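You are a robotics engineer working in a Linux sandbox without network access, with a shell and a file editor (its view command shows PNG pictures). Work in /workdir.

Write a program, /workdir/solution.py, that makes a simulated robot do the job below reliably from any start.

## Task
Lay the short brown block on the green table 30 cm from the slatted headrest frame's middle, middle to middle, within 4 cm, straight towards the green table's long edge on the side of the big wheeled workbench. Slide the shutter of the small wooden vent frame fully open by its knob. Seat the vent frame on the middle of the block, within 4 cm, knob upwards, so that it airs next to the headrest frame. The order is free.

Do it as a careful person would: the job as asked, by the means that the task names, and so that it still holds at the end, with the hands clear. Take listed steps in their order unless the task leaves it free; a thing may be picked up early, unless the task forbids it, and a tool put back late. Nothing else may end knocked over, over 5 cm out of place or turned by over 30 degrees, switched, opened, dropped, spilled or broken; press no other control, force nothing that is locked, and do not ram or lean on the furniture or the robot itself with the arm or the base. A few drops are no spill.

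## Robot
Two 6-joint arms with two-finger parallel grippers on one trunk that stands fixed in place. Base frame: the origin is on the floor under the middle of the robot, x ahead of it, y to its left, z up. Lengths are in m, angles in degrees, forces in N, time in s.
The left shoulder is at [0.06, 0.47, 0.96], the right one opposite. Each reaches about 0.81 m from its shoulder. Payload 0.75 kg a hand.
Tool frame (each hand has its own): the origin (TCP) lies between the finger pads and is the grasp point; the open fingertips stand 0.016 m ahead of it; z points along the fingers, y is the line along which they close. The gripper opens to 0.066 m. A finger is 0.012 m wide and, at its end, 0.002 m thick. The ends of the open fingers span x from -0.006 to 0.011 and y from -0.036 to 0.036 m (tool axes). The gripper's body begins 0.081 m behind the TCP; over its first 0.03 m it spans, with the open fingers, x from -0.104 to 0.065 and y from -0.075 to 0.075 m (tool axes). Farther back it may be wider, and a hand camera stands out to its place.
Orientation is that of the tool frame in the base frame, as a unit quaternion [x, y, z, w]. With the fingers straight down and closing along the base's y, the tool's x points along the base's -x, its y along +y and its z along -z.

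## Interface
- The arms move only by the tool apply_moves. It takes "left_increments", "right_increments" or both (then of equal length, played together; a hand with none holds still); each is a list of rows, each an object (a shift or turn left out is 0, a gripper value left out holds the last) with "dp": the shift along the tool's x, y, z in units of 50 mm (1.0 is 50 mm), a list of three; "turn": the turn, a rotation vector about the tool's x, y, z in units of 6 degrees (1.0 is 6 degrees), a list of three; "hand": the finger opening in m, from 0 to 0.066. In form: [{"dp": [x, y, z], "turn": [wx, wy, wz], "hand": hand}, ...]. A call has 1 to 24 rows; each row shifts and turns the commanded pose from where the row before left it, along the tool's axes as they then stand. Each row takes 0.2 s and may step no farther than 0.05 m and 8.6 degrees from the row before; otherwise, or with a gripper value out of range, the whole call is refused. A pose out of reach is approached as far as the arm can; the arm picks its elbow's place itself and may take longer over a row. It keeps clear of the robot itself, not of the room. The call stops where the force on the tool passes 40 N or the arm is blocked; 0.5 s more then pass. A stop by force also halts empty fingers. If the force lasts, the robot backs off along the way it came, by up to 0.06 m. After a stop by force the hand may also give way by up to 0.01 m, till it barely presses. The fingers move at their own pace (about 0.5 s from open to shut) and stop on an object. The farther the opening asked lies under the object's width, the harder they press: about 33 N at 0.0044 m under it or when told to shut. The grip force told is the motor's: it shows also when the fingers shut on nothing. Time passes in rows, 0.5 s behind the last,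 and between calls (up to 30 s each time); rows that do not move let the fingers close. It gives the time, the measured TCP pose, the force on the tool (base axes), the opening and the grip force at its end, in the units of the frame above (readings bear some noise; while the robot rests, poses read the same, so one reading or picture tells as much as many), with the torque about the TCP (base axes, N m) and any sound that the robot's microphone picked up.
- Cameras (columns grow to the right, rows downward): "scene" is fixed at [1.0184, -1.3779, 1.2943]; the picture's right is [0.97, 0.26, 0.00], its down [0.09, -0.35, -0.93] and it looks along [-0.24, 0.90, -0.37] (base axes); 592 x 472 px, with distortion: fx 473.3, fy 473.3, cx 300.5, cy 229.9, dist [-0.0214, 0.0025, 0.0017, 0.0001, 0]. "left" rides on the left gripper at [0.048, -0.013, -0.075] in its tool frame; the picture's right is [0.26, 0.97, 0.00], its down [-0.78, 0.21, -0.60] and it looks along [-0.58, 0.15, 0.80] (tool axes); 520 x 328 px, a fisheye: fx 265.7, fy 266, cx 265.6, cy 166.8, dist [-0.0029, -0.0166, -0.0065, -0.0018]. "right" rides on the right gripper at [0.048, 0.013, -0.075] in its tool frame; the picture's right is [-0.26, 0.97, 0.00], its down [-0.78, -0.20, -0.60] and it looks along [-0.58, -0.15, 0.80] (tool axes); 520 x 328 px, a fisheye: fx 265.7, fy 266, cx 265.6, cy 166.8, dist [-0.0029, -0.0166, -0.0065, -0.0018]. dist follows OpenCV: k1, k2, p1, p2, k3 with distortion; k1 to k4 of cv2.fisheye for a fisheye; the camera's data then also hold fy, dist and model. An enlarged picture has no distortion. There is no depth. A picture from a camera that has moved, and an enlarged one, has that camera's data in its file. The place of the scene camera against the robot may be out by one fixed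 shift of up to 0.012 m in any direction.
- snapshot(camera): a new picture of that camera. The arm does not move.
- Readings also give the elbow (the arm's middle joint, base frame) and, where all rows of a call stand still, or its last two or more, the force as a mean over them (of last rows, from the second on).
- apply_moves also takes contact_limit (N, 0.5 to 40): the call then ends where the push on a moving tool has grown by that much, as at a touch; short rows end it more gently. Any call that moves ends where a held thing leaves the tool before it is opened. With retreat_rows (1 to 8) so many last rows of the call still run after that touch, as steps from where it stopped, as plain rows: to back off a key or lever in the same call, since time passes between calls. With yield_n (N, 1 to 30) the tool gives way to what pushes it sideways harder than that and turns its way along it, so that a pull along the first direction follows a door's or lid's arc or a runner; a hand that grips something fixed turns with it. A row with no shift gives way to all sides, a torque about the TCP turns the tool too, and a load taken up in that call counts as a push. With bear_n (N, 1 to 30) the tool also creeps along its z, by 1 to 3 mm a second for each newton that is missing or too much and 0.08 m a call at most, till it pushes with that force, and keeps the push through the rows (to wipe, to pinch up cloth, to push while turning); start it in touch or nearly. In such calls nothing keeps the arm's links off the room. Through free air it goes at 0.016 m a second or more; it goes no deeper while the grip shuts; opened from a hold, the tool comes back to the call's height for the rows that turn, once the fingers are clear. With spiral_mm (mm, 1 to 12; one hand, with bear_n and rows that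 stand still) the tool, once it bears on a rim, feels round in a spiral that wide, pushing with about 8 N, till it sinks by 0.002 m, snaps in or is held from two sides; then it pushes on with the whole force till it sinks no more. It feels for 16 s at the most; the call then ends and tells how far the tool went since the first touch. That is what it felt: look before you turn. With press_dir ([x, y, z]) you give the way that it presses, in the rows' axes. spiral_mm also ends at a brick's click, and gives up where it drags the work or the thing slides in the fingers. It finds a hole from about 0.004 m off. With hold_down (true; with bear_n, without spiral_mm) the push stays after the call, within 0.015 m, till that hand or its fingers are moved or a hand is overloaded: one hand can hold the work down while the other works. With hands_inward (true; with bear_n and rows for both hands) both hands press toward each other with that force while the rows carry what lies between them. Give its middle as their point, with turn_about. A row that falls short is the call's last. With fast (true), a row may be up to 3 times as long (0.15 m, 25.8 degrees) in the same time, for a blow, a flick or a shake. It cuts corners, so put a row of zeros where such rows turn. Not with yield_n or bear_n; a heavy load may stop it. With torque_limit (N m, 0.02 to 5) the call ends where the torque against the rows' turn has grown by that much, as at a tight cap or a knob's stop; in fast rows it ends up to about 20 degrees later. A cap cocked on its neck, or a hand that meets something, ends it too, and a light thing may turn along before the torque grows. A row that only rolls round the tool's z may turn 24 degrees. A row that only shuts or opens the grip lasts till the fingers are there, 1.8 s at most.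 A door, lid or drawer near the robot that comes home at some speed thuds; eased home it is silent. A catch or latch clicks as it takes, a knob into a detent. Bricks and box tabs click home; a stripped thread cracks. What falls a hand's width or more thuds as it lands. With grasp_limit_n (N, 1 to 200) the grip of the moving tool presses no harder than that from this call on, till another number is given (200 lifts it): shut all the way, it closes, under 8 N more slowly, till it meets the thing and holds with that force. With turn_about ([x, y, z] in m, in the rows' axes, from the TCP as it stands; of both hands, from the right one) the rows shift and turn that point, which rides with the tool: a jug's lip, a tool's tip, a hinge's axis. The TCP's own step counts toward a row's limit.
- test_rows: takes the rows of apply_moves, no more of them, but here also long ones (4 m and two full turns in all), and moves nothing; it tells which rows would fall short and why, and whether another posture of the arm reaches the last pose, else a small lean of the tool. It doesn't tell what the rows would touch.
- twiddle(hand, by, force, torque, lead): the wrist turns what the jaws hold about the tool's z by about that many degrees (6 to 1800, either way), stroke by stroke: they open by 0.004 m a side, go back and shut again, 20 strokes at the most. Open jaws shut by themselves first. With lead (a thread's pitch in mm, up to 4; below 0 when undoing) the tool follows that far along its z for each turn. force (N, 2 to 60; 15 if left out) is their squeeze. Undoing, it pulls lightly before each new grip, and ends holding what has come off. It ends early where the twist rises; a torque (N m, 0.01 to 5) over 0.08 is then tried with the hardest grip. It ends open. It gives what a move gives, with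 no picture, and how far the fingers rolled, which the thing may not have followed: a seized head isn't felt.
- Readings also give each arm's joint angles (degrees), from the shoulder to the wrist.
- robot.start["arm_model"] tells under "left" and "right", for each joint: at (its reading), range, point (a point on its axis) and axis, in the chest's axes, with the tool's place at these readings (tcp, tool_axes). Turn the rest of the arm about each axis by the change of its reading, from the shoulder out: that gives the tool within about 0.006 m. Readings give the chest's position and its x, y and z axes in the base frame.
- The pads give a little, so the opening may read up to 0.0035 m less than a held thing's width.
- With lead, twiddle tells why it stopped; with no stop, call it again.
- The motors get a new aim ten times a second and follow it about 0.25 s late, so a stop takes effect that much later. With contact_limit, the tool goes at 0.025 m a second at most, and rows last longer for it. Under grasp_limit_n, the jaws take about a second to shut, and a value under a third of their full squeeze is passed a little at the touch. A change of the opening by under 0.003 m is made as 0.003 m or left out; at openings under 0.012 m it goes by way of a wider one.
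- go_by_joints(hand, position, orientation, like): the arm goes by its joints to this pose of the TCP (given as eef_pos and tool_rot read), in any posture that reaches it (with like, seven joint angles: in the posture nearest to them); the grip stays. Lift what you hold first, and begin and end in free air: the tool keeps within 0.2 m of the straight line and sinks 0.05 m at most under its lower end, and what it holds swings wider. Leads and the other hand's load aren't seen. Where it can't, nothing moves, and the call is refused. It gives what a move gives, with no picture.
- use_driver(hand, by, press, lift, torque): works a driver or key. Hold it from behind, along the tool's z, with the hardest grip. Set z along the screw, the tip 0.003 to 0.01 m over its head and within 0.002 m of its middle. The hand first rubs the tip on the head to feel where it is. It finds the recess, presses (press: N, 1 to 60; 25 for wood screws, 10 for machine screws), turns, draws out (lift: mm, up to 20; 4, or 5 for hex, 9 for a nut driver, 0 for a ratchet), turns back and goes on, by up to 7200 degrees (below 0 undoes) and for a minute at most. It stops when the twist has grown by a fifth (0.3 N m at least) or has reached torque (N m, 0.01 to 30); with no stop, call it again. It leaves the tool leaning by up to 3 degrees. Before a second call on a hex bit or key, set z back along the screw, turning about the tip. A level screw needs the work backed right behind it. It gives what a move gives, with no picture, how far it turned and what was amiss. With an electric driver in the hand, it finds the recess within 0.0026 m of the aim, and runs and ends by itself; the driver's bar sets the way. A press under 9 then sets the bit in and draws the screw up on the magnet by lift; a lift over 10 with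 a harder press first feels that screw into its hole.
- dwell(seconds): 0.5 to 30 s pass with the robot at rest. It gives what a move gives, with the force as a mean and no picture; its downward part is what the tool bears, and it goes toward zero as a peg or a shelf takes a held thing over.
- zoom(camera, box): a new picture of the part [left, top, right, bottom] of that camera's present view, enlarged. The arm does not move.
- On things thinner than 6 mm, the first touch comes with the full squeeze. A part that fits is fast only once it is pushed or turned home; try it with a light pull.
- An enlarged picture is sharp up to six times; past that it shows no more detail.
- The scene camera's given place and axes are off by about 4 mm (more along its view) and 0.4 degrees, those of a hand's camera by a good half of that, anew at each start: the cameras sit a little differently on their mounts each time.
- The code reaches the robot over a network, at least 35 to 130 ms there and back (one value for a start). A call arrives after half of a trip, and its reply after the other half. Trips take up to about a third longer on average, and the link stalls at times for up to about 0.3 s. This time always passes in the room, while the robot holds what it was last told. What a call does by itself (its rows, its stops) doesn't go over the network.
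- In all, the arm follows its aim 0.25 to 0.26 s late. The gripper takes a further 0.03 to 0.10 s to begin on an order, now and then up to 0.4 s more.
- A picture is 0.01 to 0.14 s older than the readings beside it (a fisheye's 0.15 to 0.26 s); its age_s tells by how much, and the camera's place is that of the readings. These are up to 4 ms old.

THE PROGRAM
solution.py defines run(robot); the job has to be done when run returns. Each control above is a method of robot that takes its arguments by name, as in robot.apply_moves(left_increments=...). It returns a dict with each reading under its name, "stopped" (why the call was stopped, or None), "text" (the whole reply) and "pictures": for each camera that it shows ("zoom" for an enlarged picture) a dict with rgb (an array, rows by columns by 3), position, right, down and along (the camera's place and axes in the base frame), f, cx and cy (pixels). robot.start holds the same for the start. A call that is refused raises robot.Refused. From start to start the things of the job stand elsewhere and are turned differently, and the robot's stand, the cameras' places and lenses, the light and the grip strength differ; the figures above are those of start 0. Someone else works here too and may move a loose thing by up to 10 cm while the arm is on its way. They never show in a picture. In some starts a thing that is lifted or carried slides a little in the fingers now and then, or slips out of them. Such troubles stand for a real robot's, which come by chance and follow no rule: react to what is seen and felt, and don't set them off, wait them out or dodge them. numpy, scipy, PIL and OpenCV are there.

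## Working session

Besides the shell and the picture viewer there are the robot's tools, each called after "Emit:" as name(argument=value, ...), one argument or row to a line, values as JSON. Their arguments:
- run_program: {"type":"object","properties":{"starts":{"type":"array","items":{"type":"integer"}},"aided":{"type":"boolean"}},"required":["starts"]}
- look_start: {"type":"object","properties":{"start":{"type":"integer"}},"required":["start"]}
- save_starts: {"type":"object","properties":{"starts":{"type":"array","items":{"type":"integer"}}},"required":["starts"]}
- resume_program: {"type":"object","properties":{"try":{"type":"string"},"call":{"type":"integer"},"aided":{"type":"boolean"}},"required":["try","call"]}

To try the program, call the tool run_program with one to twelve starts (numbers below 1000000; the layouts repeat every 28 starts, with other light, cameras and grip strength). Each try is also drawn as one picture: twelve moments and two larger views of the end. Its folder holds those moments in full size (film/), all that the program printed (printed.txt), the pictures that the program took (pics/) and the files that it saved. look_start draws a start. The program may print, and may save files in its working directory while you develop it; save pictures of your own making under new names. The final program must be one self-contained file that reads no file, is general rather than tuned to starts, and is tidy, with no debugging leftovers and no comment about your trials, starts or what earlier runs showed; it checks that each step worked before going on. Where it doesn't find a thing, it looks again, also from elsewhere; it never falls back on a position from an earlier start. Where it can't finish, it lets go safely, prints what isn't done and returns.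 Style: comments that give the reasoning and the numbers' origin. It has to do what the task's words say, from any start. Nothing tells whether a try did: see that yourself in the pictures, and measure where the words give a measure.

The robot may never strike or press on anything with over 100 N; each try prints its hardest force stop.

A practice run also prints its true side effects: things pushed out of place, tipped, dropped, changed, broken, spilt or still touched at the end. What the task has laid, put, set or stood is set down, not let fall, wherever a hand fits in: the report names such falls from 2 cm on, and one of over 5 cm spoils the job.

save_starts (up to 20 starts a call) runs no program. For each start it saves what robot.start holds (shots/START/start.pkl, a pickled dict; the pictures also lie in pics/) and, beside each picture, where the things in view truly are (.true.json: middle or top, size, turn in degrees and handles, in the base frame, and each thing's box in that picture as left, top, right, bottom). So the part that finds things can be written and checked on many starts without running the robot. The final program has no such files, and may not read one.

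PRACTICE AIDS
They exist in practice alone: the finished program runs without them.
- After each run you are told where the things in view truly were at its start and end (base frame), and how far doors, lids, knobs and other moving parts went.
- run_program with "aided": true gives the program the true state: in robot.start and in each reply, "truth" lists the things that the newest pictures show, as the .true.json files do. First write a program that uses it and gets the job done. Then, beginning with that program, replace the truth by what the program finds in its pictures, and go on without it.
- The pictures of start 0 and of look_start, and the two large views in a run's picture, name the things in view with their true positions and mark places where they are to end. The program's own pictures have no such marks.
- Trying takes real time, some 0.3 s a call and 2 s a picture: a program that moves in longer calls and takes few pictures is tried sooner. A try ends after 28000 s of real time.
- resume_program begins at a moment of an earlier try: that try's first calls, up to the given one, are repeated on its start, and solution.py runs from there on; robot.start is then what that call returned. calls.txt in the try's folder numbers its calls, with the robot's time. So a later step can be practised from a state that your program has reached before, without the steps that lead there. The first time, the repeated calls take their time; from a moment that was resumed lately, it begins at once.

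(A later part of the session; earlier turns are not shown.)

View /workdir/dev/top.png

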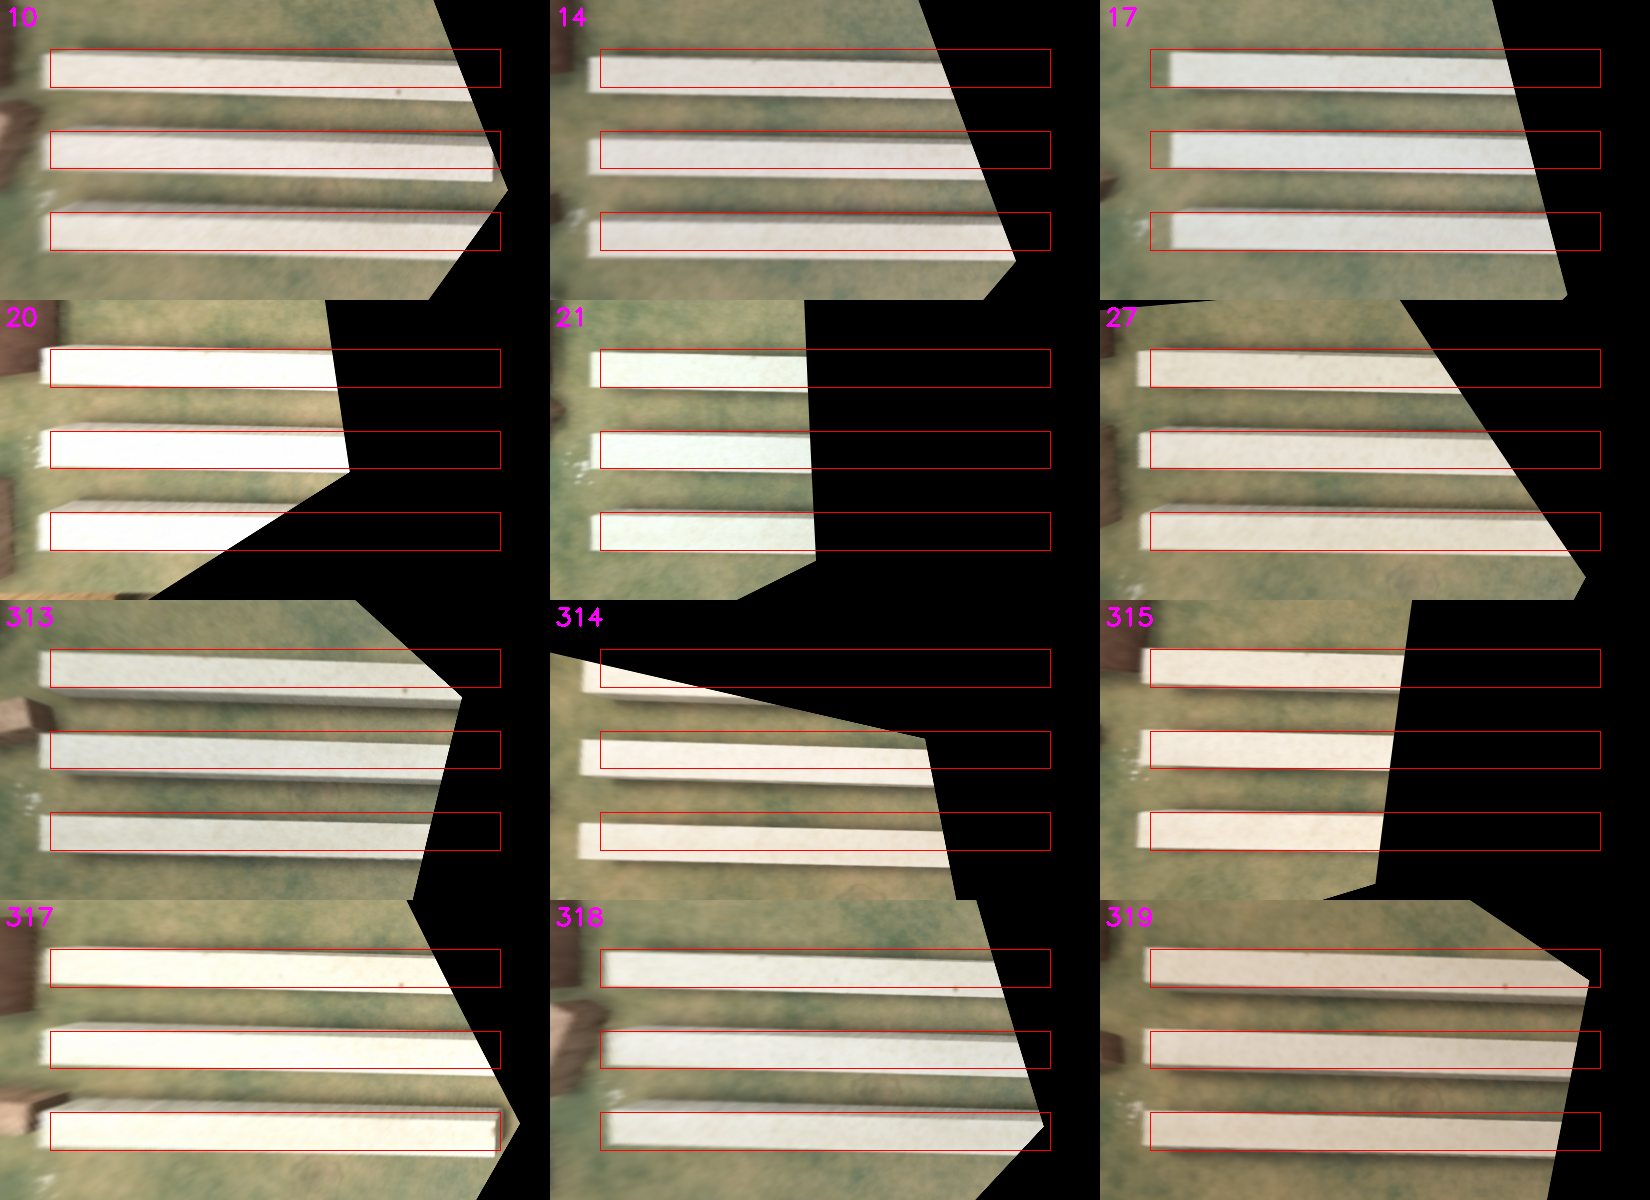

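```bash
cd /workdir; ls; ls parts dev; wc -l parts/*; cat build.sh
```

```text
build.sh
dev
parts
pics
runs
shots
solution.py
start0
view
dev:
a.txt
a0.txt
after.txt
area.png
b.txt
b0.txt
b343.png
before.txt
bset.py
cams.py
col.py
collect_old.py
common.py
ed.py
exlib.py
exp_margin.py
fault_corner.py
fault_drop.py
fault_moved.py
fault_short.py
few.png
fing.py
fits.py
goals.py
kin.py
lag.py
lag2.py
lg.sh
lib.py
mont.py
mont2.py
moved_block.pkl
moved_vent.pkl
ortho.py
parts_013
parts_017
parts_025
parts_026
r1.txt
sim.sh
solution_026.py
summ.py
t1.py
t10.py
t11.py
t12.py
t13.py
t14.py
t15.py
t16.py
t17.py
t18.py
t19.py
t2.py
t20.py
t21.py
t22.py
t3.py
t4.py
t5.py
t6.py
t7.py
t8.py
t9.py
tail.py
toolerr.pkl
top.png
v1.py
v2.py
v3.py
v4.py
v5.py
ventfit.py

parts:
00_head.py
10_geometry.py
20_vision.py
25_scene.py
30_arm.py
35_plan.py
40_sight.py
50_job.py
   15 parts/00_head.py
  187 parts/10_geometry.py
  262 parts/20_vision.py
   31 parts/25_scene.py
  198 parts/30_arm.py
  187 parts/35_plan.py
  265 parts/40_sight.py
  350 parts/50_job.py
 1495 total
#!/bin/bash
# ./build.sh [dev]
cd /workdir; cat parts/*.py > solution.py
[ "$1" = dev ] && cat dev/tail.py >> solution.py
python3 -c "import ast;ast.parse(open('solution.py').read())" && wc -l solution.py
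```

```bash
cd /workdir; cat parts/00*.py parts/1*.py parts/2*.py
```

```text
"""Lay the block 30 cm beside the headrest, open the vent and seat it on the block.

Things are found by fitting box models of them to edges in the pictures. The scene
camera gives the overview. A hand's camera guides the last centimetres to a grip and
watches what is carried, since the arm's readings are out by more than a grip allows.
After every move all things are looked at again, and the next move is the first step
that doesn't hold yet. So whatever slipped or was moved is simply taken up anew.
"""
from collections import namedtuple
from functools import partial
from itertools import islice, product

import cv2
import numpy as np
from scipy.spatial.transform import Rotation

# ---------------------------------------------------------------- geometry

TABLE_Z = 0.70      # height of the table's top
UP = np.array([0.0, 0.0, 1.0])


def unit(v):
    return v / np.linalg.norm(v, axis=-1, keepdims=True)


def wrap(angle, period=360.0):
    return (angle + period / 2) % period - period / 2


def heading(yaw):
    """The level unit vector at this many degrees from the base's x."""
    return np.array([np.cos(np.radians(yaw)), np.sin(np.radians(yaw)), 0.0])


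def bearing(v):
    return np.degrees(np.arctan2(v[..., 1], v[..., 0]))


def turn(axes, angles):
    return Rotation.from_euler(axes, angles, degrees=True).as_matrix()


def turn_vector(rot):
    """A rotation matrix as a rotation vector in degrees."""
    return Rotation.from_matrix(rot).as_rotvec(degrees=True)


def turn_by(vector):
    return Rotation.from_rotvec(vector, degrees=True).as_matrix()


class Pose:
    """A place and a rotation, or an array of them. a * b chains them and
    a(points) maps points."""

    def __init__(self, pos=(0, 0, 0), rot=np.eye(3)):
        self.pos, self.rot = np.array(pos, float), np.array(rot, float)

    def __getitem__(self, index):
        return Pose(self.pos[index], self.rot[index])

    def __mul__(self, other):
        return Pose(self(other.pos), self.rot @ other.rot)

    def __call__(self, points):
        return np.einsum("...ij,...j->...i", self.rot, points) + self.pos

    def inverse(self):
        back = np.swapaxes(self.rot, -1, -2)
        return Pose(-Pose(rot=back)(self.pos), back)

    def shifted(self, by):
        return Pose(self.pos + by, self.rot)

    def toward(self, other, share):
        return Pose(self.pos + share * (other.pos - self.pos),
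                    turn_by(share * turn_vector(other.rot @ self.rot.T)) @ self.rot)

    def error_to(self, other):
        """The shift and the turn (degrees) that lead to the other pose, in base axes."""
        return np.concatenate([other.pos - self.pos, turn_vector(other.rot @ self.rot.T)])

    @property
    def yaw(self):
        return bearing(self.rot[..., 0])

    @property
    def tilt(self):
        return np.degrees(np.arccos(np.clip(self.rot[2, 2], -1, 1)))


def stacked(poses):
    return Pose([pose.pos for pose in poses], [pose.rot for pose in poses])


def steps_between(a, b, shift, angle):
    """Evenly spaced poses after a, up to b, at most `shift` m and `angle` degrees apart."""
    count = int(np.ceil(max(np.linalg.norm(b.pos - a.pos) / shift,
                            np.linalg.norm(turn_vector(a.rot.T @ b.rot)) / angle, 1)))
    return [a.toward(b, (k + 1) / count) for k in range(count)]


def along(route, shift, angle):
    """A route's poses, with steps between them."""
    return route[:1] + [pose for a, b in zip(route, route[1:]) for pose in steps_between(a, b, shift, angle)]


def lying(xy, yaw, z=TABLE_Z):
    return Pose([xy[0], xy[1], z], turn("z", yaw))


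def apart(a, b):
    """The level distance between two points."""
    return float(np.hypot(a[0] - b[0], a[1] - b[1]))


# -------------------------------------------------------------- the things
# Each thing is a set of boxes in its own frame, whose origin is the middle of
# its underside and whose x is its long axis. Sizes are those of the workpieces.

WOOD, WHITE, GROUND = 0, 1, 2
SIZE = {"block": (0.20, 0.06, 0.025), "vent": (0.26, 0.12, 0.028),
        "headrest": (0.30, 0.20, 0.044)}
BLOCK_TOP = TABLE_Z + SIZE["block"][2]
TRAVEL = 0.115          # the shutter slides this far along the vent's x
SHUTTER_TOP = 0.022
KNOB_HEIGHT = 0.026
SHUTTER_BOX = 0         # the shutter's number among the vent's boxes


def knob_x(slide):
    return slide - TRAVEL / 2


def boxes_of(name, slide=0.0):
    """Rows of (x0, x1, y0, y1, z0, z1, material, rounding of the edges)."""
    if name == "block":
        rows = [(-0.1, 0.1, -0.03, 0.03, 0, 0.025, WOOD, 0.002)]
    elif name == "headrest":
        rows = [(-0.15, -0.12, -0.1, 0.1, 0, 0.044, WOOD, 0.003),
                (0.12, 0.15, -0.1, 0.1, 0, 0.044, WOOD, 0.003),
                (-0.12, 0.12, -0.1, 0.1, 0.004, 0.040, WOOD, 0.003)]
    elif name == "boards":      # all three, from the middle of their ends; see find_boards
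        rows = [(0, 0.94, -0.21, 0.21, 0, 0.03, WHITE, 0)]
    elif name == "chest":       # the robot's bar and the arms' feet, from the base frame's origin
        rows = [(-0.18, 0.18, -0.61, 0.61, 0.78, 0.84, GROUND, 0),
                (-0.01, 0.13, 0.40, 0.54, 0.84, 1.02, GROUND, 0),
                (-0.01, 0.13, -0.54, -0.40, 0.84, 1.02, GROUND, 0)]
    else:
        k = knob_x(slide)
        rows = [(k - 0.06, k + 0.06, -0.0425, 0.0425, 0.012, SHUTTER_TOP, WOOD, 0.002),
                (-0.13, 0.13, 0.044, 0.06, 0.012, 0.028, WOOD, 0.002),      # rails
                (-0.13, 0.13, -0.06, -0.044, 0.012, 0.028, WOOD, 0.002),
                (-0.13, 0.13, 0.04, 0.06, 0, 0.012, WHITE, 0.002),          # frame
                (-0.13, 0.13, -0.06, -0.04, 0, 0.012, WHITE, 0.002),
                (-0.13, -0.11, -0.06, 0.06, 0, 0.012, WHITE, 0.002),
                (0.0, 0.13, -0.06, 0.06, 0, 0.012, WHITE, 0.002),           # closed half
                (k - 0.01, k + 0.01, -0.01, 0.01, SHUTTER_TOP, SHUTTER_TOP + KNOB_HEIGHT, WOOD, 0.01)]
    return np.array(rows, float)


def first_hit(boxes, origin, directions):
    """The number of the box that each ray meets first, -1 for none."""
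    d = np.where(np.abs(directions) < 1e-9, 1e-9, directions)[..., None, :]
    t0, t1 = (boxes[:, 0:6:2] - origin) / d, (boxes[:, 1:6:2] - origin) / d
    near, far = np.minimum(t0, t1).max(-1), np.maximum(t0, t1).min(-1)
    near[(near > far) | (far < 0)] = np.inf
    return np.where(np.isfinite(near.min(-1)), near.argmin(-1), -1)


def material_of(boxes, hit):
    return np.where(hit < 0, GROUND, boxes[hit, 6]).astype(int)


class Thing:
    """A thing as it was seen: its pose, the shutter's slide, the share of its
    outline that the picture bore out, and the share that was in view."""

    def __init__(self, name, pose, slide=0.0, support=0.0, shown=0.0):
        self.name, self.pose, self.slide = name, pose, slide
        self.support, self.shown = support, shown
        self.doubt = 0.004      # how far its outline may lie from where it is thought to

    def at(self, pose):
        return Thing(self.name, pose, self.slide, self.support, self.shown)

    @property
    def boxes(self):
        return boxes_of(self.name, self.slide)

    @property
    def quality(self):
        """From 0.75 up the picture bears it out; false fits stay under 0.65.
        A glimpse counts for less."""
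        return self.support * min(1.0, self.shown / 0.55)

    def corners(self):
        x, y, z = SIZE[self.name]
        return self.pose([(a * x / 2, b * y / 2, c * z)
                          for c in (0, 1) for a, b in ((-1, -1), (1, -1), (1, 1), (-1, 1))])


# ---------------------------------------------------------------- pictures

def chroma(rgb):
    """log(R/G) and log(G/B): they tell the materials apart in light and shade."""
    level = np.log(rgb + 4.0)
    return np.stack([level[..., 0] - level[..., 1], level[..., 1] - level[..., 2]], -1)


# Chroma of wood, white paint and the green top against neutral grey.
CHROMA = np.array([[0.19, 0.14], [0.0, 0.0], [0.0, 0.20]])


class View:
    """A picture and its camera. `camera` replaces the camera's given pose."""

    def __init__(self, picture, camera=None):
        axes = np.array([picture["right"], picture["down"], picture["along"]], float).T
        self.camera = camera or Pose(picture["position"], Rotation.from_matrix(axes).as_matrix())
        self.focal = np.array([picture["f"], picture.get("fy", picture["f"])], float)
        self.centre = np.array([picture["cx"], picture["cy"]], float)
        self.model, self.dist = picture.get("model"), picture.get("dist")
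        self.rgb = cv2.GaussianBlur(np.asarray(picture["rgb"], np.float32), (0, 0), 0.7)
        self.size = np.array(self.rgb.shape[1::-1])
        # The robot is dark grey; wood is coloured even in the shade.
        soft = cv2.GaussianBlur(self.rgb, (0, 0), 1.0)
        bright = soft.max(-1)
        grey = soft[..., 0] - soft[..., 2] < 0.22 * bright + 5
        dark = ((bright < 0.42 * np.percentile(bright, 75)) & grey).astype(np.uint8)
        self.robot = cv2.morphologyEx(dark, cv2.MORPH_OPEN, np.ones((7, 7), np.uint8))
        self.clear = 1.0 - cv2.dilate(self.robot, np.ones((5, 5), np.uint8)).astype(np.float32)

    def project(self, points):
        q = self.camera.inverse()(points)
        if self.model == "fisheye":
            r = np.maximum(np.hypot(q[..., 0], q[..., 1]), 1e-9)
            t = np.arctan2(r, q[..., 2])
            scale = t * np.polyval([*self.dist[3::-1], 1.0], t * t) / r
            xy, valid = q[..., :2] * scale[..., None], t < 1.3
        else:
            xy = q[..., :2] / np.maximum(q[..., 2:], 1e-6)
            r2 = (xy ** 2).sum(-1)
            valid = (q[..., 2] > 0) & (r2 < 4)
            if self.dist is not None and len(self.dist) == 5:
                k1, k2, p1, p2, k3 = self.dist
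                x, y, gain = xy[..., 0], xy[..., 1], np.polyval([k3, k2, k1, 1.0], r2)
                xy = np.stack([x * gain + 2 * p1 * x * y + p2 * (r2 + 2 * x * x),
                               y * gain + 2 * p2 * x * y + p1 * (r2 + 2 * y * y)], -1)
        return np.where(valid[..., None], xy * self.focal + self.centre, -1e4)

    def sample(self, pixels):
        """The colours at a grid of pixels, and whether the view there is clear."""
        grid = pixels.astype(np.float32)
        return (cv2.remap(self.rgb, grid, None, cv2.INTER_LINEAR),
                cv2.remap(self.clear, grid, None, cv2.INTER_LINEAR) > 0.99)

    def plan(self, middle, reach, z, step):
        """The level square round `middle` at height z, as seen from above:
        its points, colours and clear places."""
        ticks = np.arange(-round(reach / step), round(reach / step) + 1) * step
        x, y = np.meshgrid(middle[0] + ticks, middle[1] + ticks, indexing="ij")
        points = np.stack([x, y, np.full_like(x, z)], -1)
        return (points, *self.sample(self.project(points)))


def woodiness(rgb, bias=0.0):
    """+1 on wood, -1 elsewhere. The measure reads 0.1 and more on the wood, 0 on
    white and less on the top, its tan stains included; `bias` is a colour cast."""
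    ab = chroma(rgb)
    return np.tanh((ab[..., 0] - 0.5 * ab[..., 1] - 0.045 - bias) / 0.03)


def covered(others, eye, points):
    """Whether the rays from `eye` through the points meet or graze any of the other things."""
    hit = np.zeros(points.shape[:-1], bool)
    for other in others:
        local, boxes = other.pose.inverse(), other.boxes[:, :6] + other.doubt * np.array([-1, 1] * 3)
        hit |= first_hit(boxes, local(eye), local(points) - local(eye)) >= 0
    return hit


def rough_matches(view, guess, reach, yaws, slides, others=()):
    """Slide a thing's pattern of wood over a plan view, up to `reach` from the guess.
    Yields the thing at the places that match, best first. What is hidden, or
    belongs to the things `others`, counts neither way."""
    name, middle, eye = guess.name, guess.pose.pos, view.camera.pos
    step, top = 0.004, middle[2] + SIZE[name][2]
    half = round((np.hypot(*SIZE[name][:2]) / 2 + 0.07) / step) * step  # with room for the flanks
    points, rgb, clear = view.plan(middle, reach + half, top, step)
    clear &= ~covered(others, eye, points)
    maps = [(woodiness(rgb, bias) * clear).astype(np.float32) for bias in (-0.025, 0.0, 0.025)]
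    stencil = view.plan(middle, half, top, step)[0]
    kinds, scores = [(yaw, slide) for yaw in yaws for slide in slides], []
    for yaw, slide in kinds:
        local, boxes = lying(middle, yaw, middle[2]).inverse(), boxes_of(name, slide)
        material = material_of(boxes, first_hit(boxes, local(eye), local(stencil) - local(eye)))
        wood = material == WOOD
        rim = (cv2.dilate((material != GROUND).astype(np.uint8), np.ones((9, 9))) > 0) & ~wood
        pattern = (wood / (2 * wood.sum() + 1) - rim / (2 * rim.sum() + 1)).astype(np.float32)
        scores.append(np.max([cv2.matchTemplate(m, pattern, cv2.TM_CCORR) for m in maps], 0))
    score, kind = np.max(scores, 0), np.argmax(scores, 0)
    places = points[len(stencil) // 2:, len(stencil) // 2:][:len(score), :len(score)]
    while score.max() > 0.2:        # a perfect match scores 1, a plain surface 0
        best = np.unravel_index(score.argmax(), score.shape)
        yaw, slide = kinds[kind[best]]
        yield Thing(name, lying(places[best], yaw, middle[2]), slide, score[best])
        score[np.linalg.norm(places - places[best], axis=-1) < 0.1] = 0


def outline(thing, eye, spacing=0.004):
    """Points, in the thing's frame, at which one material ends against another
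    as seen from `eye`. With them: the outward normals, the edges' directions,
    the materials inside and outside, and whether they ride on the shutter."""
    boxes, eye = thing.boxes, thing.pose.inverse()(eye)
    parts = []
    for number, box in enumerate(boxes):
        low, high, rounding = box[0:6:2], box[1:6:2], box[7]
        if rounding > 0.005:        # the knob is round and only hides things
            continue
        for axis in range(3):
            a, b = (axis + 1) % 3, (axis + 2) % 3
            for sign_a, sign_b in ((-1, -1), (-1, 1), (1, -1), (1, 1)):
                corner, outward = np.zeros(3), np.zeros(3)
                corner[a], corner[b] = (low, high)[sign_a > 0][a], (low, high)[sign_b > 0][b]
                outward[a], outward[b] = sign_a, sign_b
                facing = (eye - corner) * outward > 0
                if facing[a] == facing[b]:
                    continue
                count = max(int((high[axis] - low[axis]) / spacing), 1)
                points = np.tile(corner - rounding * outward, (count, 1))
                points[:, axis] = np.linspace(low[axis], high[axis], count + 2)[1:-1]
                tangent = np.tile(np.eye(3)[axis], (count, 1))
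                normal = unit(np.cross(tangent, points - eye))
                normal *= np.sign(normal @ outward)[:, None]
                parts.append((points + rounding * normal, normal, tangent, np.full(count, number)))
    points, normal, tangent, number = (np.concatenate(column) for column in zip(*parts))
    inner = first_hit(boxes, eye, points - 0.002 * normal - eye)
    outside = material_of(boxes, first_hit(boxes, eye, points + 0.002 * normal - eye))
    inside = material_of(boxes, inner)
    keep = (inner == number) & (inside != outside) & ~((inside == WHITE) & (outside == WOOD))
    rides = (number == SHUTTER_BOX) & (thing.name == "vent")
    return [column[keep] for column in (points, normal, tangent, inside, outside, rides)]


def profiles(view, points, normal, tangent, reach):
    """The colours across edges, `reach` pixels either way. Returns the edges'
    pixels, their normals in the picture, the colours and the clear places."""
    pixel = view.project(points)
    course = unit(view.project(points + 1e-4 * tangent) - pixel + 1e-9)
    across = np.stack([-course[:, 1], course[:, 0]], -1)
    across *= np.sign(((view.project(points + 1e-4 * normal) - pixel) * across).sum(-1))[:, None]
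    line = pixel[:, None] + np.arange(-reach, reach + 1)[:, None] * across[:, None]
    strips = [view.sample(line + k * course[:, None]) for k in (-1.5, 0, 1.5)]
    return pixel, across, np.mean([s[0] for s in strips], 0), np.all([s[1] for s in strips], 0)


def peak(values):
    """The place of each row's greatest value, between the samples, from the row's middle."""
    rows, best = np.arange(len(values)), values[:, 1:-1].argmax(1) + 1
    before, at, after = (values[rows, best + k] for k in (-1, 0, 1))
    fine = np.clip(0.5 * (before - after) / np.minimum(before - 2 * at + after, -1e-9), -0.5, 0.5)
    return best + fine - values.shape[1] // 2, best


def find_edges(view, points, normal, tangent, inside, outside, reach):
    """Seek each outline point's edge along its normal. Returns the pixels, the
    normals, the edges' offsets, their strength (0 to 1) and which are in view."""
    pixel, across, rgb, clear = profiles(view, points, normal, tangent, reach + 4)
    change = CHROMA[outside] - CHROMA[inside]
    level = (chroma(rgb) * change[:, None]).sum(-1) / (change ** 2).sum(-1)[:, None]
    n = 2 * reach + 1
    window = [slice(k, k + n) for k in range(9)]
    step = (sum(level[:, w] for w in window[6:]) - sum(level[:, w] for w in window[:3])) / 3
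    free = np.all([clear[:, w] for w in window], 0)
    strength = np.clip(step / 0.6, 0, 1) * free
    # Chroma tells which edge is meant; the sharper change of colour tells where it is.
    sharp = np.linalg.norm(rgb[:, window[5]] - rgb[:, window[3]], axis=-1) / 60
    slope = np.clip(level[:, window[5]] - level[:, window[3]], 0, None) / 0.4
    nearness = np.exp(-0.5 * (np.arange(-reach, reach + 1) / reach) ** 2)
    offset, best = peak(strength * (0.5 + np.tanh(sharp) + np.tanh(slope)) * nearness)
    return pixel, across, offset, strength[np.arange(len(best)), best], free[:, reach]


def solve_offsets(pixels_at, pixel, across, offset, weight, prior, spread, tolerance):
    """The change of parameters that moves the points onto their edges: robust
    least squares, with each parameter held to `prior` by its `spread`."""
    steps = np.diag(spread * 1e-3)
    jacobian = np.stack([((pixels_at(s) - pixel) * across).sum(-1) * 1e3 for s in steps], -1)
    jacobian[np.abs(jacobian).max(1) > 1e5] = 0     # points that leave the lens's field
    change = np.zeros(len(spread))
    for scale in tolerance * np.array([4, 2, 1, 1, 1]):
        w = weight / (1 + ((offset - jacobian @ change) / scale) ** 2) ** 2
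        # Neighbouring points err alike: together they count like points 3 px uncertain.
        w = w / max(3.0, tolerance) ** 2
        change = np.linalg.solve(jacobian.T @ (w[:, None] * jacobian) + np.eye(len(spread)),
                                 jacobian.T @ (w * offset) + prior / spread)
    return change * spread


def fit(view, start, pivot, lean, rise, others=()):
    """Fit a thing's outline to the picture's edges, beginning at `start`.
    It may shift and turn freely on its plane, seem to lean about `pivot` by
    some `lean` degrees, and lie higher or lower by some `rise`."""
    spread = np.array([0.03, 0.03, rise, lean, lean, 10.0, 0.02])

    def placed(p):
        level = Pose(start.pose.pos + p[:3], turn("z", p[5]) @ start.pose.rot)
        rot = turn_by([p[3], p[4], 0])
        return Thing(start.name, Pose(pivot - rot @ pivot, rot) * level,
                     float(np.clip(start.slide + p[6], -0.005, TRAVEL + 0.005)))

    params, thing = np.zeros(7), placed(np.zeros(7))
    scale = view.focal[0] / np.linalg.norm(start.pose.pos - view.camera.pos)
    for reach in (0.014, 0.008, 0.004, 0.003, 0.002):
        points, normal, tangent, inside, outside, rides = outline(thing, view.camera.pos)
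        rot, span = thing.pose.rot, int(np.clip(reach * scale, 3, 40))
        pixel, across, offset, strength, shown = find_edges(
            view, thing.pose(points), normal @ rot.T, tangent @ rot.T, inside, outside, span)
        shown &= ~covered(others, view.camera.pos, thing.pose(points))
        weight = shown * np.where(strength > 0.4, strength, 0) * np.where(inside == WHITE, 0.4, 1)
        params = params + solve_offsets(
            lambda d: view.project(placed(params + d).pose(points + np.outer(rides, [d[6], 0, 0]))),
            pixel, across, offset, weight, -params, spread, max(span / 5, 1.0))
        thing = placed(params)
    borne = shown & (strength > 0.4) & (np.abs(offset) < max(1.5, 0.0012 * scale))
    thing.support, thing.shown = borne.sum() / max(shown.sum(), 1), shown.mean()
    return thing


def finger_outline(gap):
    """Points on the fingertips' outline in the tool frame, with outward normals
    and directions: each tip's end and the two long edges that meet it."""
    near, far = np.array([0.0089, 0.0003, 0.0164]), np.array([-0.0008, 0.0, 0.0155])
    inner, outer = np.array([-0.355, 0.096, -1.0]), np.array([0.185, 0.484, -1.0])
    share = np.linspace(0.15, 0.85, 8)[:, None]
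    points = np.vstack([near + share * (far - near), far + 0.035 * share * inner,
                        near + 0.035 * share * outer]) + [0, gap / 2, 0]
    normal = np.repeat([[0.0, -1, 0], [0, -1, 0], [1, 0, 0]], len(share), 0)
    tangent = unit(np.repeat([far - near, inner, outer], len(share), 0))
    return [np.vstack([column, column * [1, -1, 1]]) for column in (points, normal, tangent)]


def fit_mount(picture, tool, gap):
    """The pose of a hand's camera in its tool frame. The given one is out by some
    2.5 mm, too much for a grasp with 3 mm to spare, so it is fitted to the fingers."""
    view, (points, normal, tangent) = View(picture), finger_outline(gap)
    given, spread = tool.inverse() * view.camera, np.array([0.0025] * 3 + [0.25] * 3)

    def mounted(p):
        view.camera = Pose(given.pos + p[:3], turn_by(p[3:]) @ given.rot)
        return view

    params = np.zeros(6)
    for reach in (24, 16, 10, 6, 4, 3, 3):
        pixel, across, rgb, _ = profiles(mounted(params), points, normal, tangent, reach + 2)
        level = np.log(rgb.max(-1) + 30)
        step = (level[:, 3:-1] - level[:, 1:-3]) * (rgb.max(-1)[:, :-4] < 80)
        offset, best = peak(step)
        weight = 9.0 * (step[np.arange(len(best)), best] > 0.15)    # these edges are good to 1 px
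        params = params + solve_offsets(lambda d: mounted(params + d).project(points), pixel,
                                        across, offset, weight, -params, spread, max(reach / 4, 0.7))
    return mounted(params).camera


def find_boards(view):
    """The frame of the three white boards: the middle of their ends by the work
    area, and x along them and the table. None if they don't show. They are
    0.075 m wide, 0.163 m apart and far bluer than the top."""
    step, length = 0.008, 0.6
    points, rgb, clear = view.plan((0.45, 0.0), 1.0 + length, TABLE_Z + 0.028, step)
    blue = np.log(rgb[..., 2] + 10)
    weight = clear.astype(np.float32)
    local_mean = cv2.GaussianBlur(blue * weight, (0, 0), 10) / (cv2.GaussianBlur(weight, (0, 0), 10) + 1e-3)
    pale = np.tanh((blue - local_mean) / 0.2) * weight
    stencil = view.plan((0.0, 0.0), length, 0.0, step)[0]
    places = points[len(stencil) // 2:, len(stencil) // 2:]

    def match(yaw):
        x, y, _ = np.moveaxis(stencil @ turn("z", yaw), -1, 0)
        tops = (np.abs(wrap(y, 0.163)) < 0.0375) & (np.abs(y) < 0.24)
        stripes = np.where(tops, 1.0, -0.7) * (np.abs(y) < 0.26)
        # The stripes must also end there: 0.1 m before them counts against.
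        pattern = stripes * np.select([x < -0.1, x < 0, x < 0.54], [0, -1.5, 1], 0)
        score = cv2.matchTemplate(pale, (pattern / np.abs(pattern).sum()).astype(np.float32), cv2.TM_CCORR)
        # The other ends are 0.9 m farther off, out of the arms' reach.
        ends = places[:len(score), :len(score)]
        score[(ends - [0.45, 0, 0]) @ heading(yaw) < -0.25] = 0
        best = np.unravel_index(score.argmax(), score.shape)
        return float(score[best]), yaw, tuple(ends[best])

    score, yaw, middle = max(map(match, np.arange(0, 360, 6)))
    score, yaw, middle = max(map(match, yaw + np.arange(-4, 4.1, 0.5)))
    return lying(middle, yaw) if score > 0.15 else None
```

```bash
cd /workdir; cat parts/40_sight.py
```

```text
# ---------------------------------------------------------- finding things

GOOD = 0.75     # the least quality of a fit that is believed
LEVEL = 3.5     # degrees: a vent that leans on the block does so by 5.5 at least
NAMES = ("headrest", "vent", "block")   # large to small, so that none is taken for part of another
SLIDES = np.linspace(0, TRAVEL, 6)


def all_yaws(name):
    return np.arange(0, 360 if name == "vent" else 180, 9)


def examine(view, guess, reach, yaws, slides, others, pivot=None, lean=0.5):
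    """The best fit of a thing near the guess. Each 45 degrees of yaw get a try."""
    best = Thing(guess.name, guess.pose, guess.slide)
    for some in np.array_split(yaws, int(np.ptp(yaws) // 45) + 1):
        for rough in islice(rough_matches(view, guess, reach, some, slides, others), 1):
            thing = fit(view, rough, rough.pose.pos if pivot is None else pivot, lean, 0.01, others)
            best = max(best, thing, key=lambda t: t.quality)
    return best


def examine_near(view, expected, reach, others, pivot=None, lean=0.5):
    """The best fit of a thing that lies about as expected."""
    thing = fit(view, expected, expected.pose.pos if pivot is None else pivot, lean, 0.01, others)
    if thing.support > 0.9 and thing.shown > 0.12:
        return thing
    yaws = expected.pose.yaw + np.arange(-20, 21, 5)
    slides = SLIDES if expected.name == "vent" else [0.0]
    other = examine(view, expected, reach, yaws, slides, others, pivot, lean)
    return other if other.quality > thing.quality + 0.05 and other.support > thing.support else thing


def floor_of(thing):
    """The height that a thing rests on: the table's or, for a vent that lies level and high enough, the block's."""
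    seated = thing.pose.tilt < LEVEL and thing.pose.pos[2] > (TABLE_Z + BLOCK_TOP) / 2
    return BLOCK_TOP if thing.name == "vent" and seated else TABLE_Z


def hovering(thing):
    """How far a thing seems to lie above that. A fit that is right has it within 5 mm."""
    leans = thing.name == "vent" and thing.pose.tilt > LEVEL
    return (thing.corners()[:, 2].min() if leans else thing.pose.pos[2]) - floor_of(thing)


def lowered(thing, by, eye):
    """Lower along the line of sight, which a picture tells far better than the distance."""
    ray = thing.pose.pos - eye
    return thing.at(thing.pose.shifted(-by * ray / ray[2]))


def at_rest(thing, eye):
    """The thing put on its floor. That is about twice as good a guide to its distance as its size is."""
    thing = lowered(thing, 2 / 3 * hovering(thing), eye)
    if thing.name == "vent" and thing.pose.tilt > LEVEL:
        return thing
    return thing.at(lying(thing.pose.pos, thing.pose.yaw, floor_of(thing)))


def examine_anyhow(view, expected, others, pivot=None, lean=0.5):
    """As examine_near, but a vent may have slipped or tipped. It lies on the table or the block,
    or leans on the block's 25 mm by up to 20 degrees sideways and 10 lengthwise."""
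    eye, first = view.camera.pos, examine_near(view, expected, 0.12, others, pivot, lean)
    # Seated, it shows less of its outline against the table, so a poorer fit will do there.
    stays = expected.pose.pos[2] == BLOCK_TOP and apart(first.pose.pos, expected.pose.pos) < 0.015
    if expected.name != "vent" or (first.support > (0.7 if stays else 0.85) and abs(hovering(first)) < 0.006):
        return first
    midway = expected.at(lying(expected.pose.pos, expected.pose.yaw, (TABLE_Z + BLOCK_TOP) / 2))
    rough = rough_matches(view, midway, 0.1, expected.pose.yaw + np.arange(-30, 31, 5), [expected.slide], others)
    ways, fits = [(0, 0, BLOCK_TOP), *product((-7, 0, 7), (-18, -9, 0, 9, 18), [TABLE_Z])], [first]
    for guess, (pitch, roll, floor) in product([midway, *islice(rough, 1)], ways):
        thing = guess.at(guess.pose * Pose(rot=turn("yx", [pitch, roll])))
        thing = lowered(thing, thing.corners()[:, 2].min() - floor, eye)
        for _ in range(2):
            thing = lowered(thing, hovering(thing), eye)
            thing = fit(view, thing, thing.pose.pos, 4.0, 0.01, others)
        fits.append(thing)

    def credit(thing):
        """Of fits that suit the picture alike, the likeliest neither hovers nor is sunk in another thing."""
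        sunk = clearance(obstacles_of(others), thing.pose([[0, 0, 0.006]])).min() < 0
        return thing.quality - abs(hovering(thing)) / 0.05 - 0.3 * sunk

    return max(fits, key=credit)


def bears_out(seen, expected):
    """A glimpse is enough for a thing that shows just where it should be."""
    return seen.quality > GOOD or (seen.support > 0.65 and seen.shown > 0.25
                                   and apart(seen.pose.pos, expected.pose.pos) < 0.015)


def convincing(seen):
    """A hand's camera close to a thing may see one end alone; so little has to fit all the better."""
    return seen.shown > 0.12 and seen.support > (GOOD if seen.shown > 0.25 else 0.9)


class Sight:
    """Keeps track of the things, with the scene camera and at need with a hand's."""

    def __init__(self, robot, arms):
        self.robot, self.arms = robot, arms
        self.things, self.boards = {}, None
        self.height_error = 0.0     # of the scene camera
        self.whole = View(robot.start["pictures"]["scene"])

    @property
    def chest(self):
        return Thing("chest", Pose(np.mean([arm.offset for arm in self.arms], 0) * [1, 1, 0]))

    def others(self, name):
        return [self.chest] + [thing for thing in self.things.values() if thing.name != name]

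    def scene_view(self, picture):
        view = View(picture)
        view.camera = view.camera.shifted(-self.height_error * UP)
        return view

    def look_round(self):
        self.whole = self.scene_view(self.robot.snapshot(camera="scene")["pictures"]["scene"])

    def close_up(self, thing):
        """An enlarged scene picture of 0.46 m round a thing, or of the border next to it."""
        view = self.whole
        width = 0.46 * view.focal[0] / np.linalg.norm(thing.pose.pos - view.camera.pos)
        half = view.size / 2 * np.clip(width / view.size[0], 1 / 6, 1)
        middle = np.clip(view.project(thing.pose.pos), half, view.size - half)
        box = [int(value) for value in (*(middle - half), *(middle + half))]
        return self.scene_view(self.robot.zoom(camera="scene", box=box)["pictures"]["zoom"])

    def scene_fit(self, name):
        """A thing by the scene camera: where it was expected, else anywhere in reach."""
        expected, others = self.things.get(name), self.others(name)
        if expected:
            thing = examine_anyhow(self.close_up(expected), expected, others)
            if bears_out(thing, expected):
                return thing
        # Shut, the vent looks much like an open one turned round: keep to the slide known.
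        slides = [expected.slide if expected else 0.0]
        self.look_round()
        anywhere = Thing(name, lying((0.45, 0.0), 0.0))
        for guess in islice(rough_matches(self.whole, anywhere, 0.9, all_yaws(name), slides, others), 4):
            thing = examine(self.close_up(guess), guess, 0.08, all_yaws(name), slides, others)
            if thing.quality > GOOD:
                return thing
        return None

    def hover_over(self, place, arms):
        """Bring the camera of the handiest of the arms over a place. Returns that arm, or None."""
        options = []
        for arm, tilt, height in product(arms, range(-40, 51, 10), (0.17, 0.24)):
            rot = hand_rot(bearing(place - SHOULDER[arm.side]), tilt)
            # The camera sees best what lies a little beyond the fingers' line.
            tool = Pose(place, rot) * Pose([0.08, 0, -height / np.cos(np.radians(tilt))])
            if clearance(obstacles_of([self.chest]), tool(HAND_POINTS)).min() > 0.04:
                options.append((arm.strain(tool) + abs(tilt) / 50 - height, arm, tool))
        cost, arm, tool = min(options, key=lambda option: option[0], default=(np.inf, None, None))
        if cost == np.inf:
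            return None
        self.rest(but=arm)
        arm.swing(arm.joints_at(tool), OPEN)
        return arm

    def look_from_above(self, expected):
        """A thing by a hand's camera right above it, where the wrist's errors matter least."""
        arm = self.hover_over(expected.pose.pos, self.arms)
        if arm is None:
            return None
        view = arm.view()
        thing = examine_anyhow(view, expected, self.others(expected.name), arm.tool.pos, 2.0)
        return at_rest(thing, view.camera.pos) if thing.support > GOOD and thing.shown > 0.35 else None

    def hand_fit(self, name):
        """A thing by a hand's camera: where it was expected, else all over the work area."""
        expected = self.things.get(name)
        thing = expected and self.look_from_above(expected)
        places = [expected.pose.pos] if expected else []
        places += [self.boards([x, y, 0]) for x in (-0.27, -0.12, -0.42) for y in (-0.3, 0.3, 0, -0.55, 0.55)]
        for place in places:
            arm = None if thing else self.hover_over(place, self.arms)
            if arm:
                guess = examine(arm.view(), Thing(name, lying(place, 0.0)), 0.24, all_yaws(name),
                                [expected.slide if expected else 0.0], self.others(name), arm.tool.pos, 3.0)
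                if guess.support > GOOD and guess.shown > 0.25:
                    thing = self.look_from_above(guess.at(lying(guess.pose.pos, guess.pose.yaw)))
        return thing

    def rest(self, but=None):
        for arm in self.arms:
            if arm is not but:
                arm.go_to_rest()

    def first_look(self):
        """Find what the scene camera shows. All of it lies on the table, which tells
        how far that camera's height is out."""
        for name in NAMES:
            thing = self.scene_fit(name)
            if thing:
                self.things[name] = thing
        error = np.median([thing.pose.pos[2] - TABLE_Z for thing in self.things.values()] or [0.0])
        self.height_error += error
        self.look_round()
        self.things = {name: at_rest(thing.at(thing.pose.shifted(-error * UP)), self.whole.camera.pos)
                       for name, thing in self.things.items()}
        self.boards = find_boards(self.whole)

    def align_arms(self):
        """Let each hand look at the thing nearest to it, so that plans count with its errors."""
        for arm in self.arms:
            for thing in sorted(self.things.values(), key=lambda t: apart(t.pose.pos, SHOULDER[arm.side])):
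                if self.hover_over(thing.pose.pos, [arm]) and self.meet(arm, thing, 0.045, 3.0):
                    break

    def survey(self):
        """Find all things anew, with the arms out of the way. Returns the names of those not found."""
        missing = []
        for name in NAMES:
            self.rest()
            if name == "block" and self.block_is_covered():
                self.was_moved(name, 0.15)
                continue
            thing = self.scene_fit(name)
            thing = at_rest(thing, self.whole.camera.pos) if thing else self.hand_fit(name)
            if thing:
                self.things[name] = thing
            else:
                missing.append(name)
        return missing

    def block_is_covered(self):
        """The vent hides a block that it lies on, but by its height shows that it is there."""
        vent, block = self.things.get("vent"), self.things.get("block")
        return (vent and block and vent.pose.pos[2] > TABLE_Z
                and apart(vent.pose.pos, block.pose.pos) < 0.15)

    def was_moved(self, name, shown):
        """Whether the scene camera shows that share of a thing, and elsewhere than it was."""
        expected = self.things[name]
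        seen = examine_near(self.close_up(expected), expected, 0.12, self.others(name))
        seen = at_rest(seen, self.whole.camera.pos)
        if seen.support < 0.85 or seen.shown < shown or apart(seen.pose.pos, expected.pose.pos) < 0.015:
            return False
        self.things[name] = seen
        return True

    def meet(self, arm, thing, limit, lean):
        """Look at a thing with the hand's camera and set the arm's frame by it.
        False if it isn't within `limit` of where it should be: then it was moved."""
        seen = examine_near(arm.view(), thing, 0.05, self.others(thing.name), arm.tool.pos, lean)
        tool = thing.pose * seen.pose.inverse() * arm.tool
        twist = np.linalg.norm(arm.read.error_to(tool)[3:])
        # The readings are out by up to 8 degrees, so twice that is a false fit.
        if not convincing(seen) or np.linalg.norm(tool.pos - arm.tool.pos) > limit or twist > 15:
            return False
        thing.slide = seen.slide
        if thing.pose.tilt > LEVEL:     # the arm's frame is surer than a lean that was seen from afar
            thing.pose = seen.pose
            return True
        arm.learn(tool)
        for other in self.arms:     # the scene camera's error is common to both arms
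            if not other.bias.any():
                other.offset = tool.pos - arm.read.pos
        return True
```

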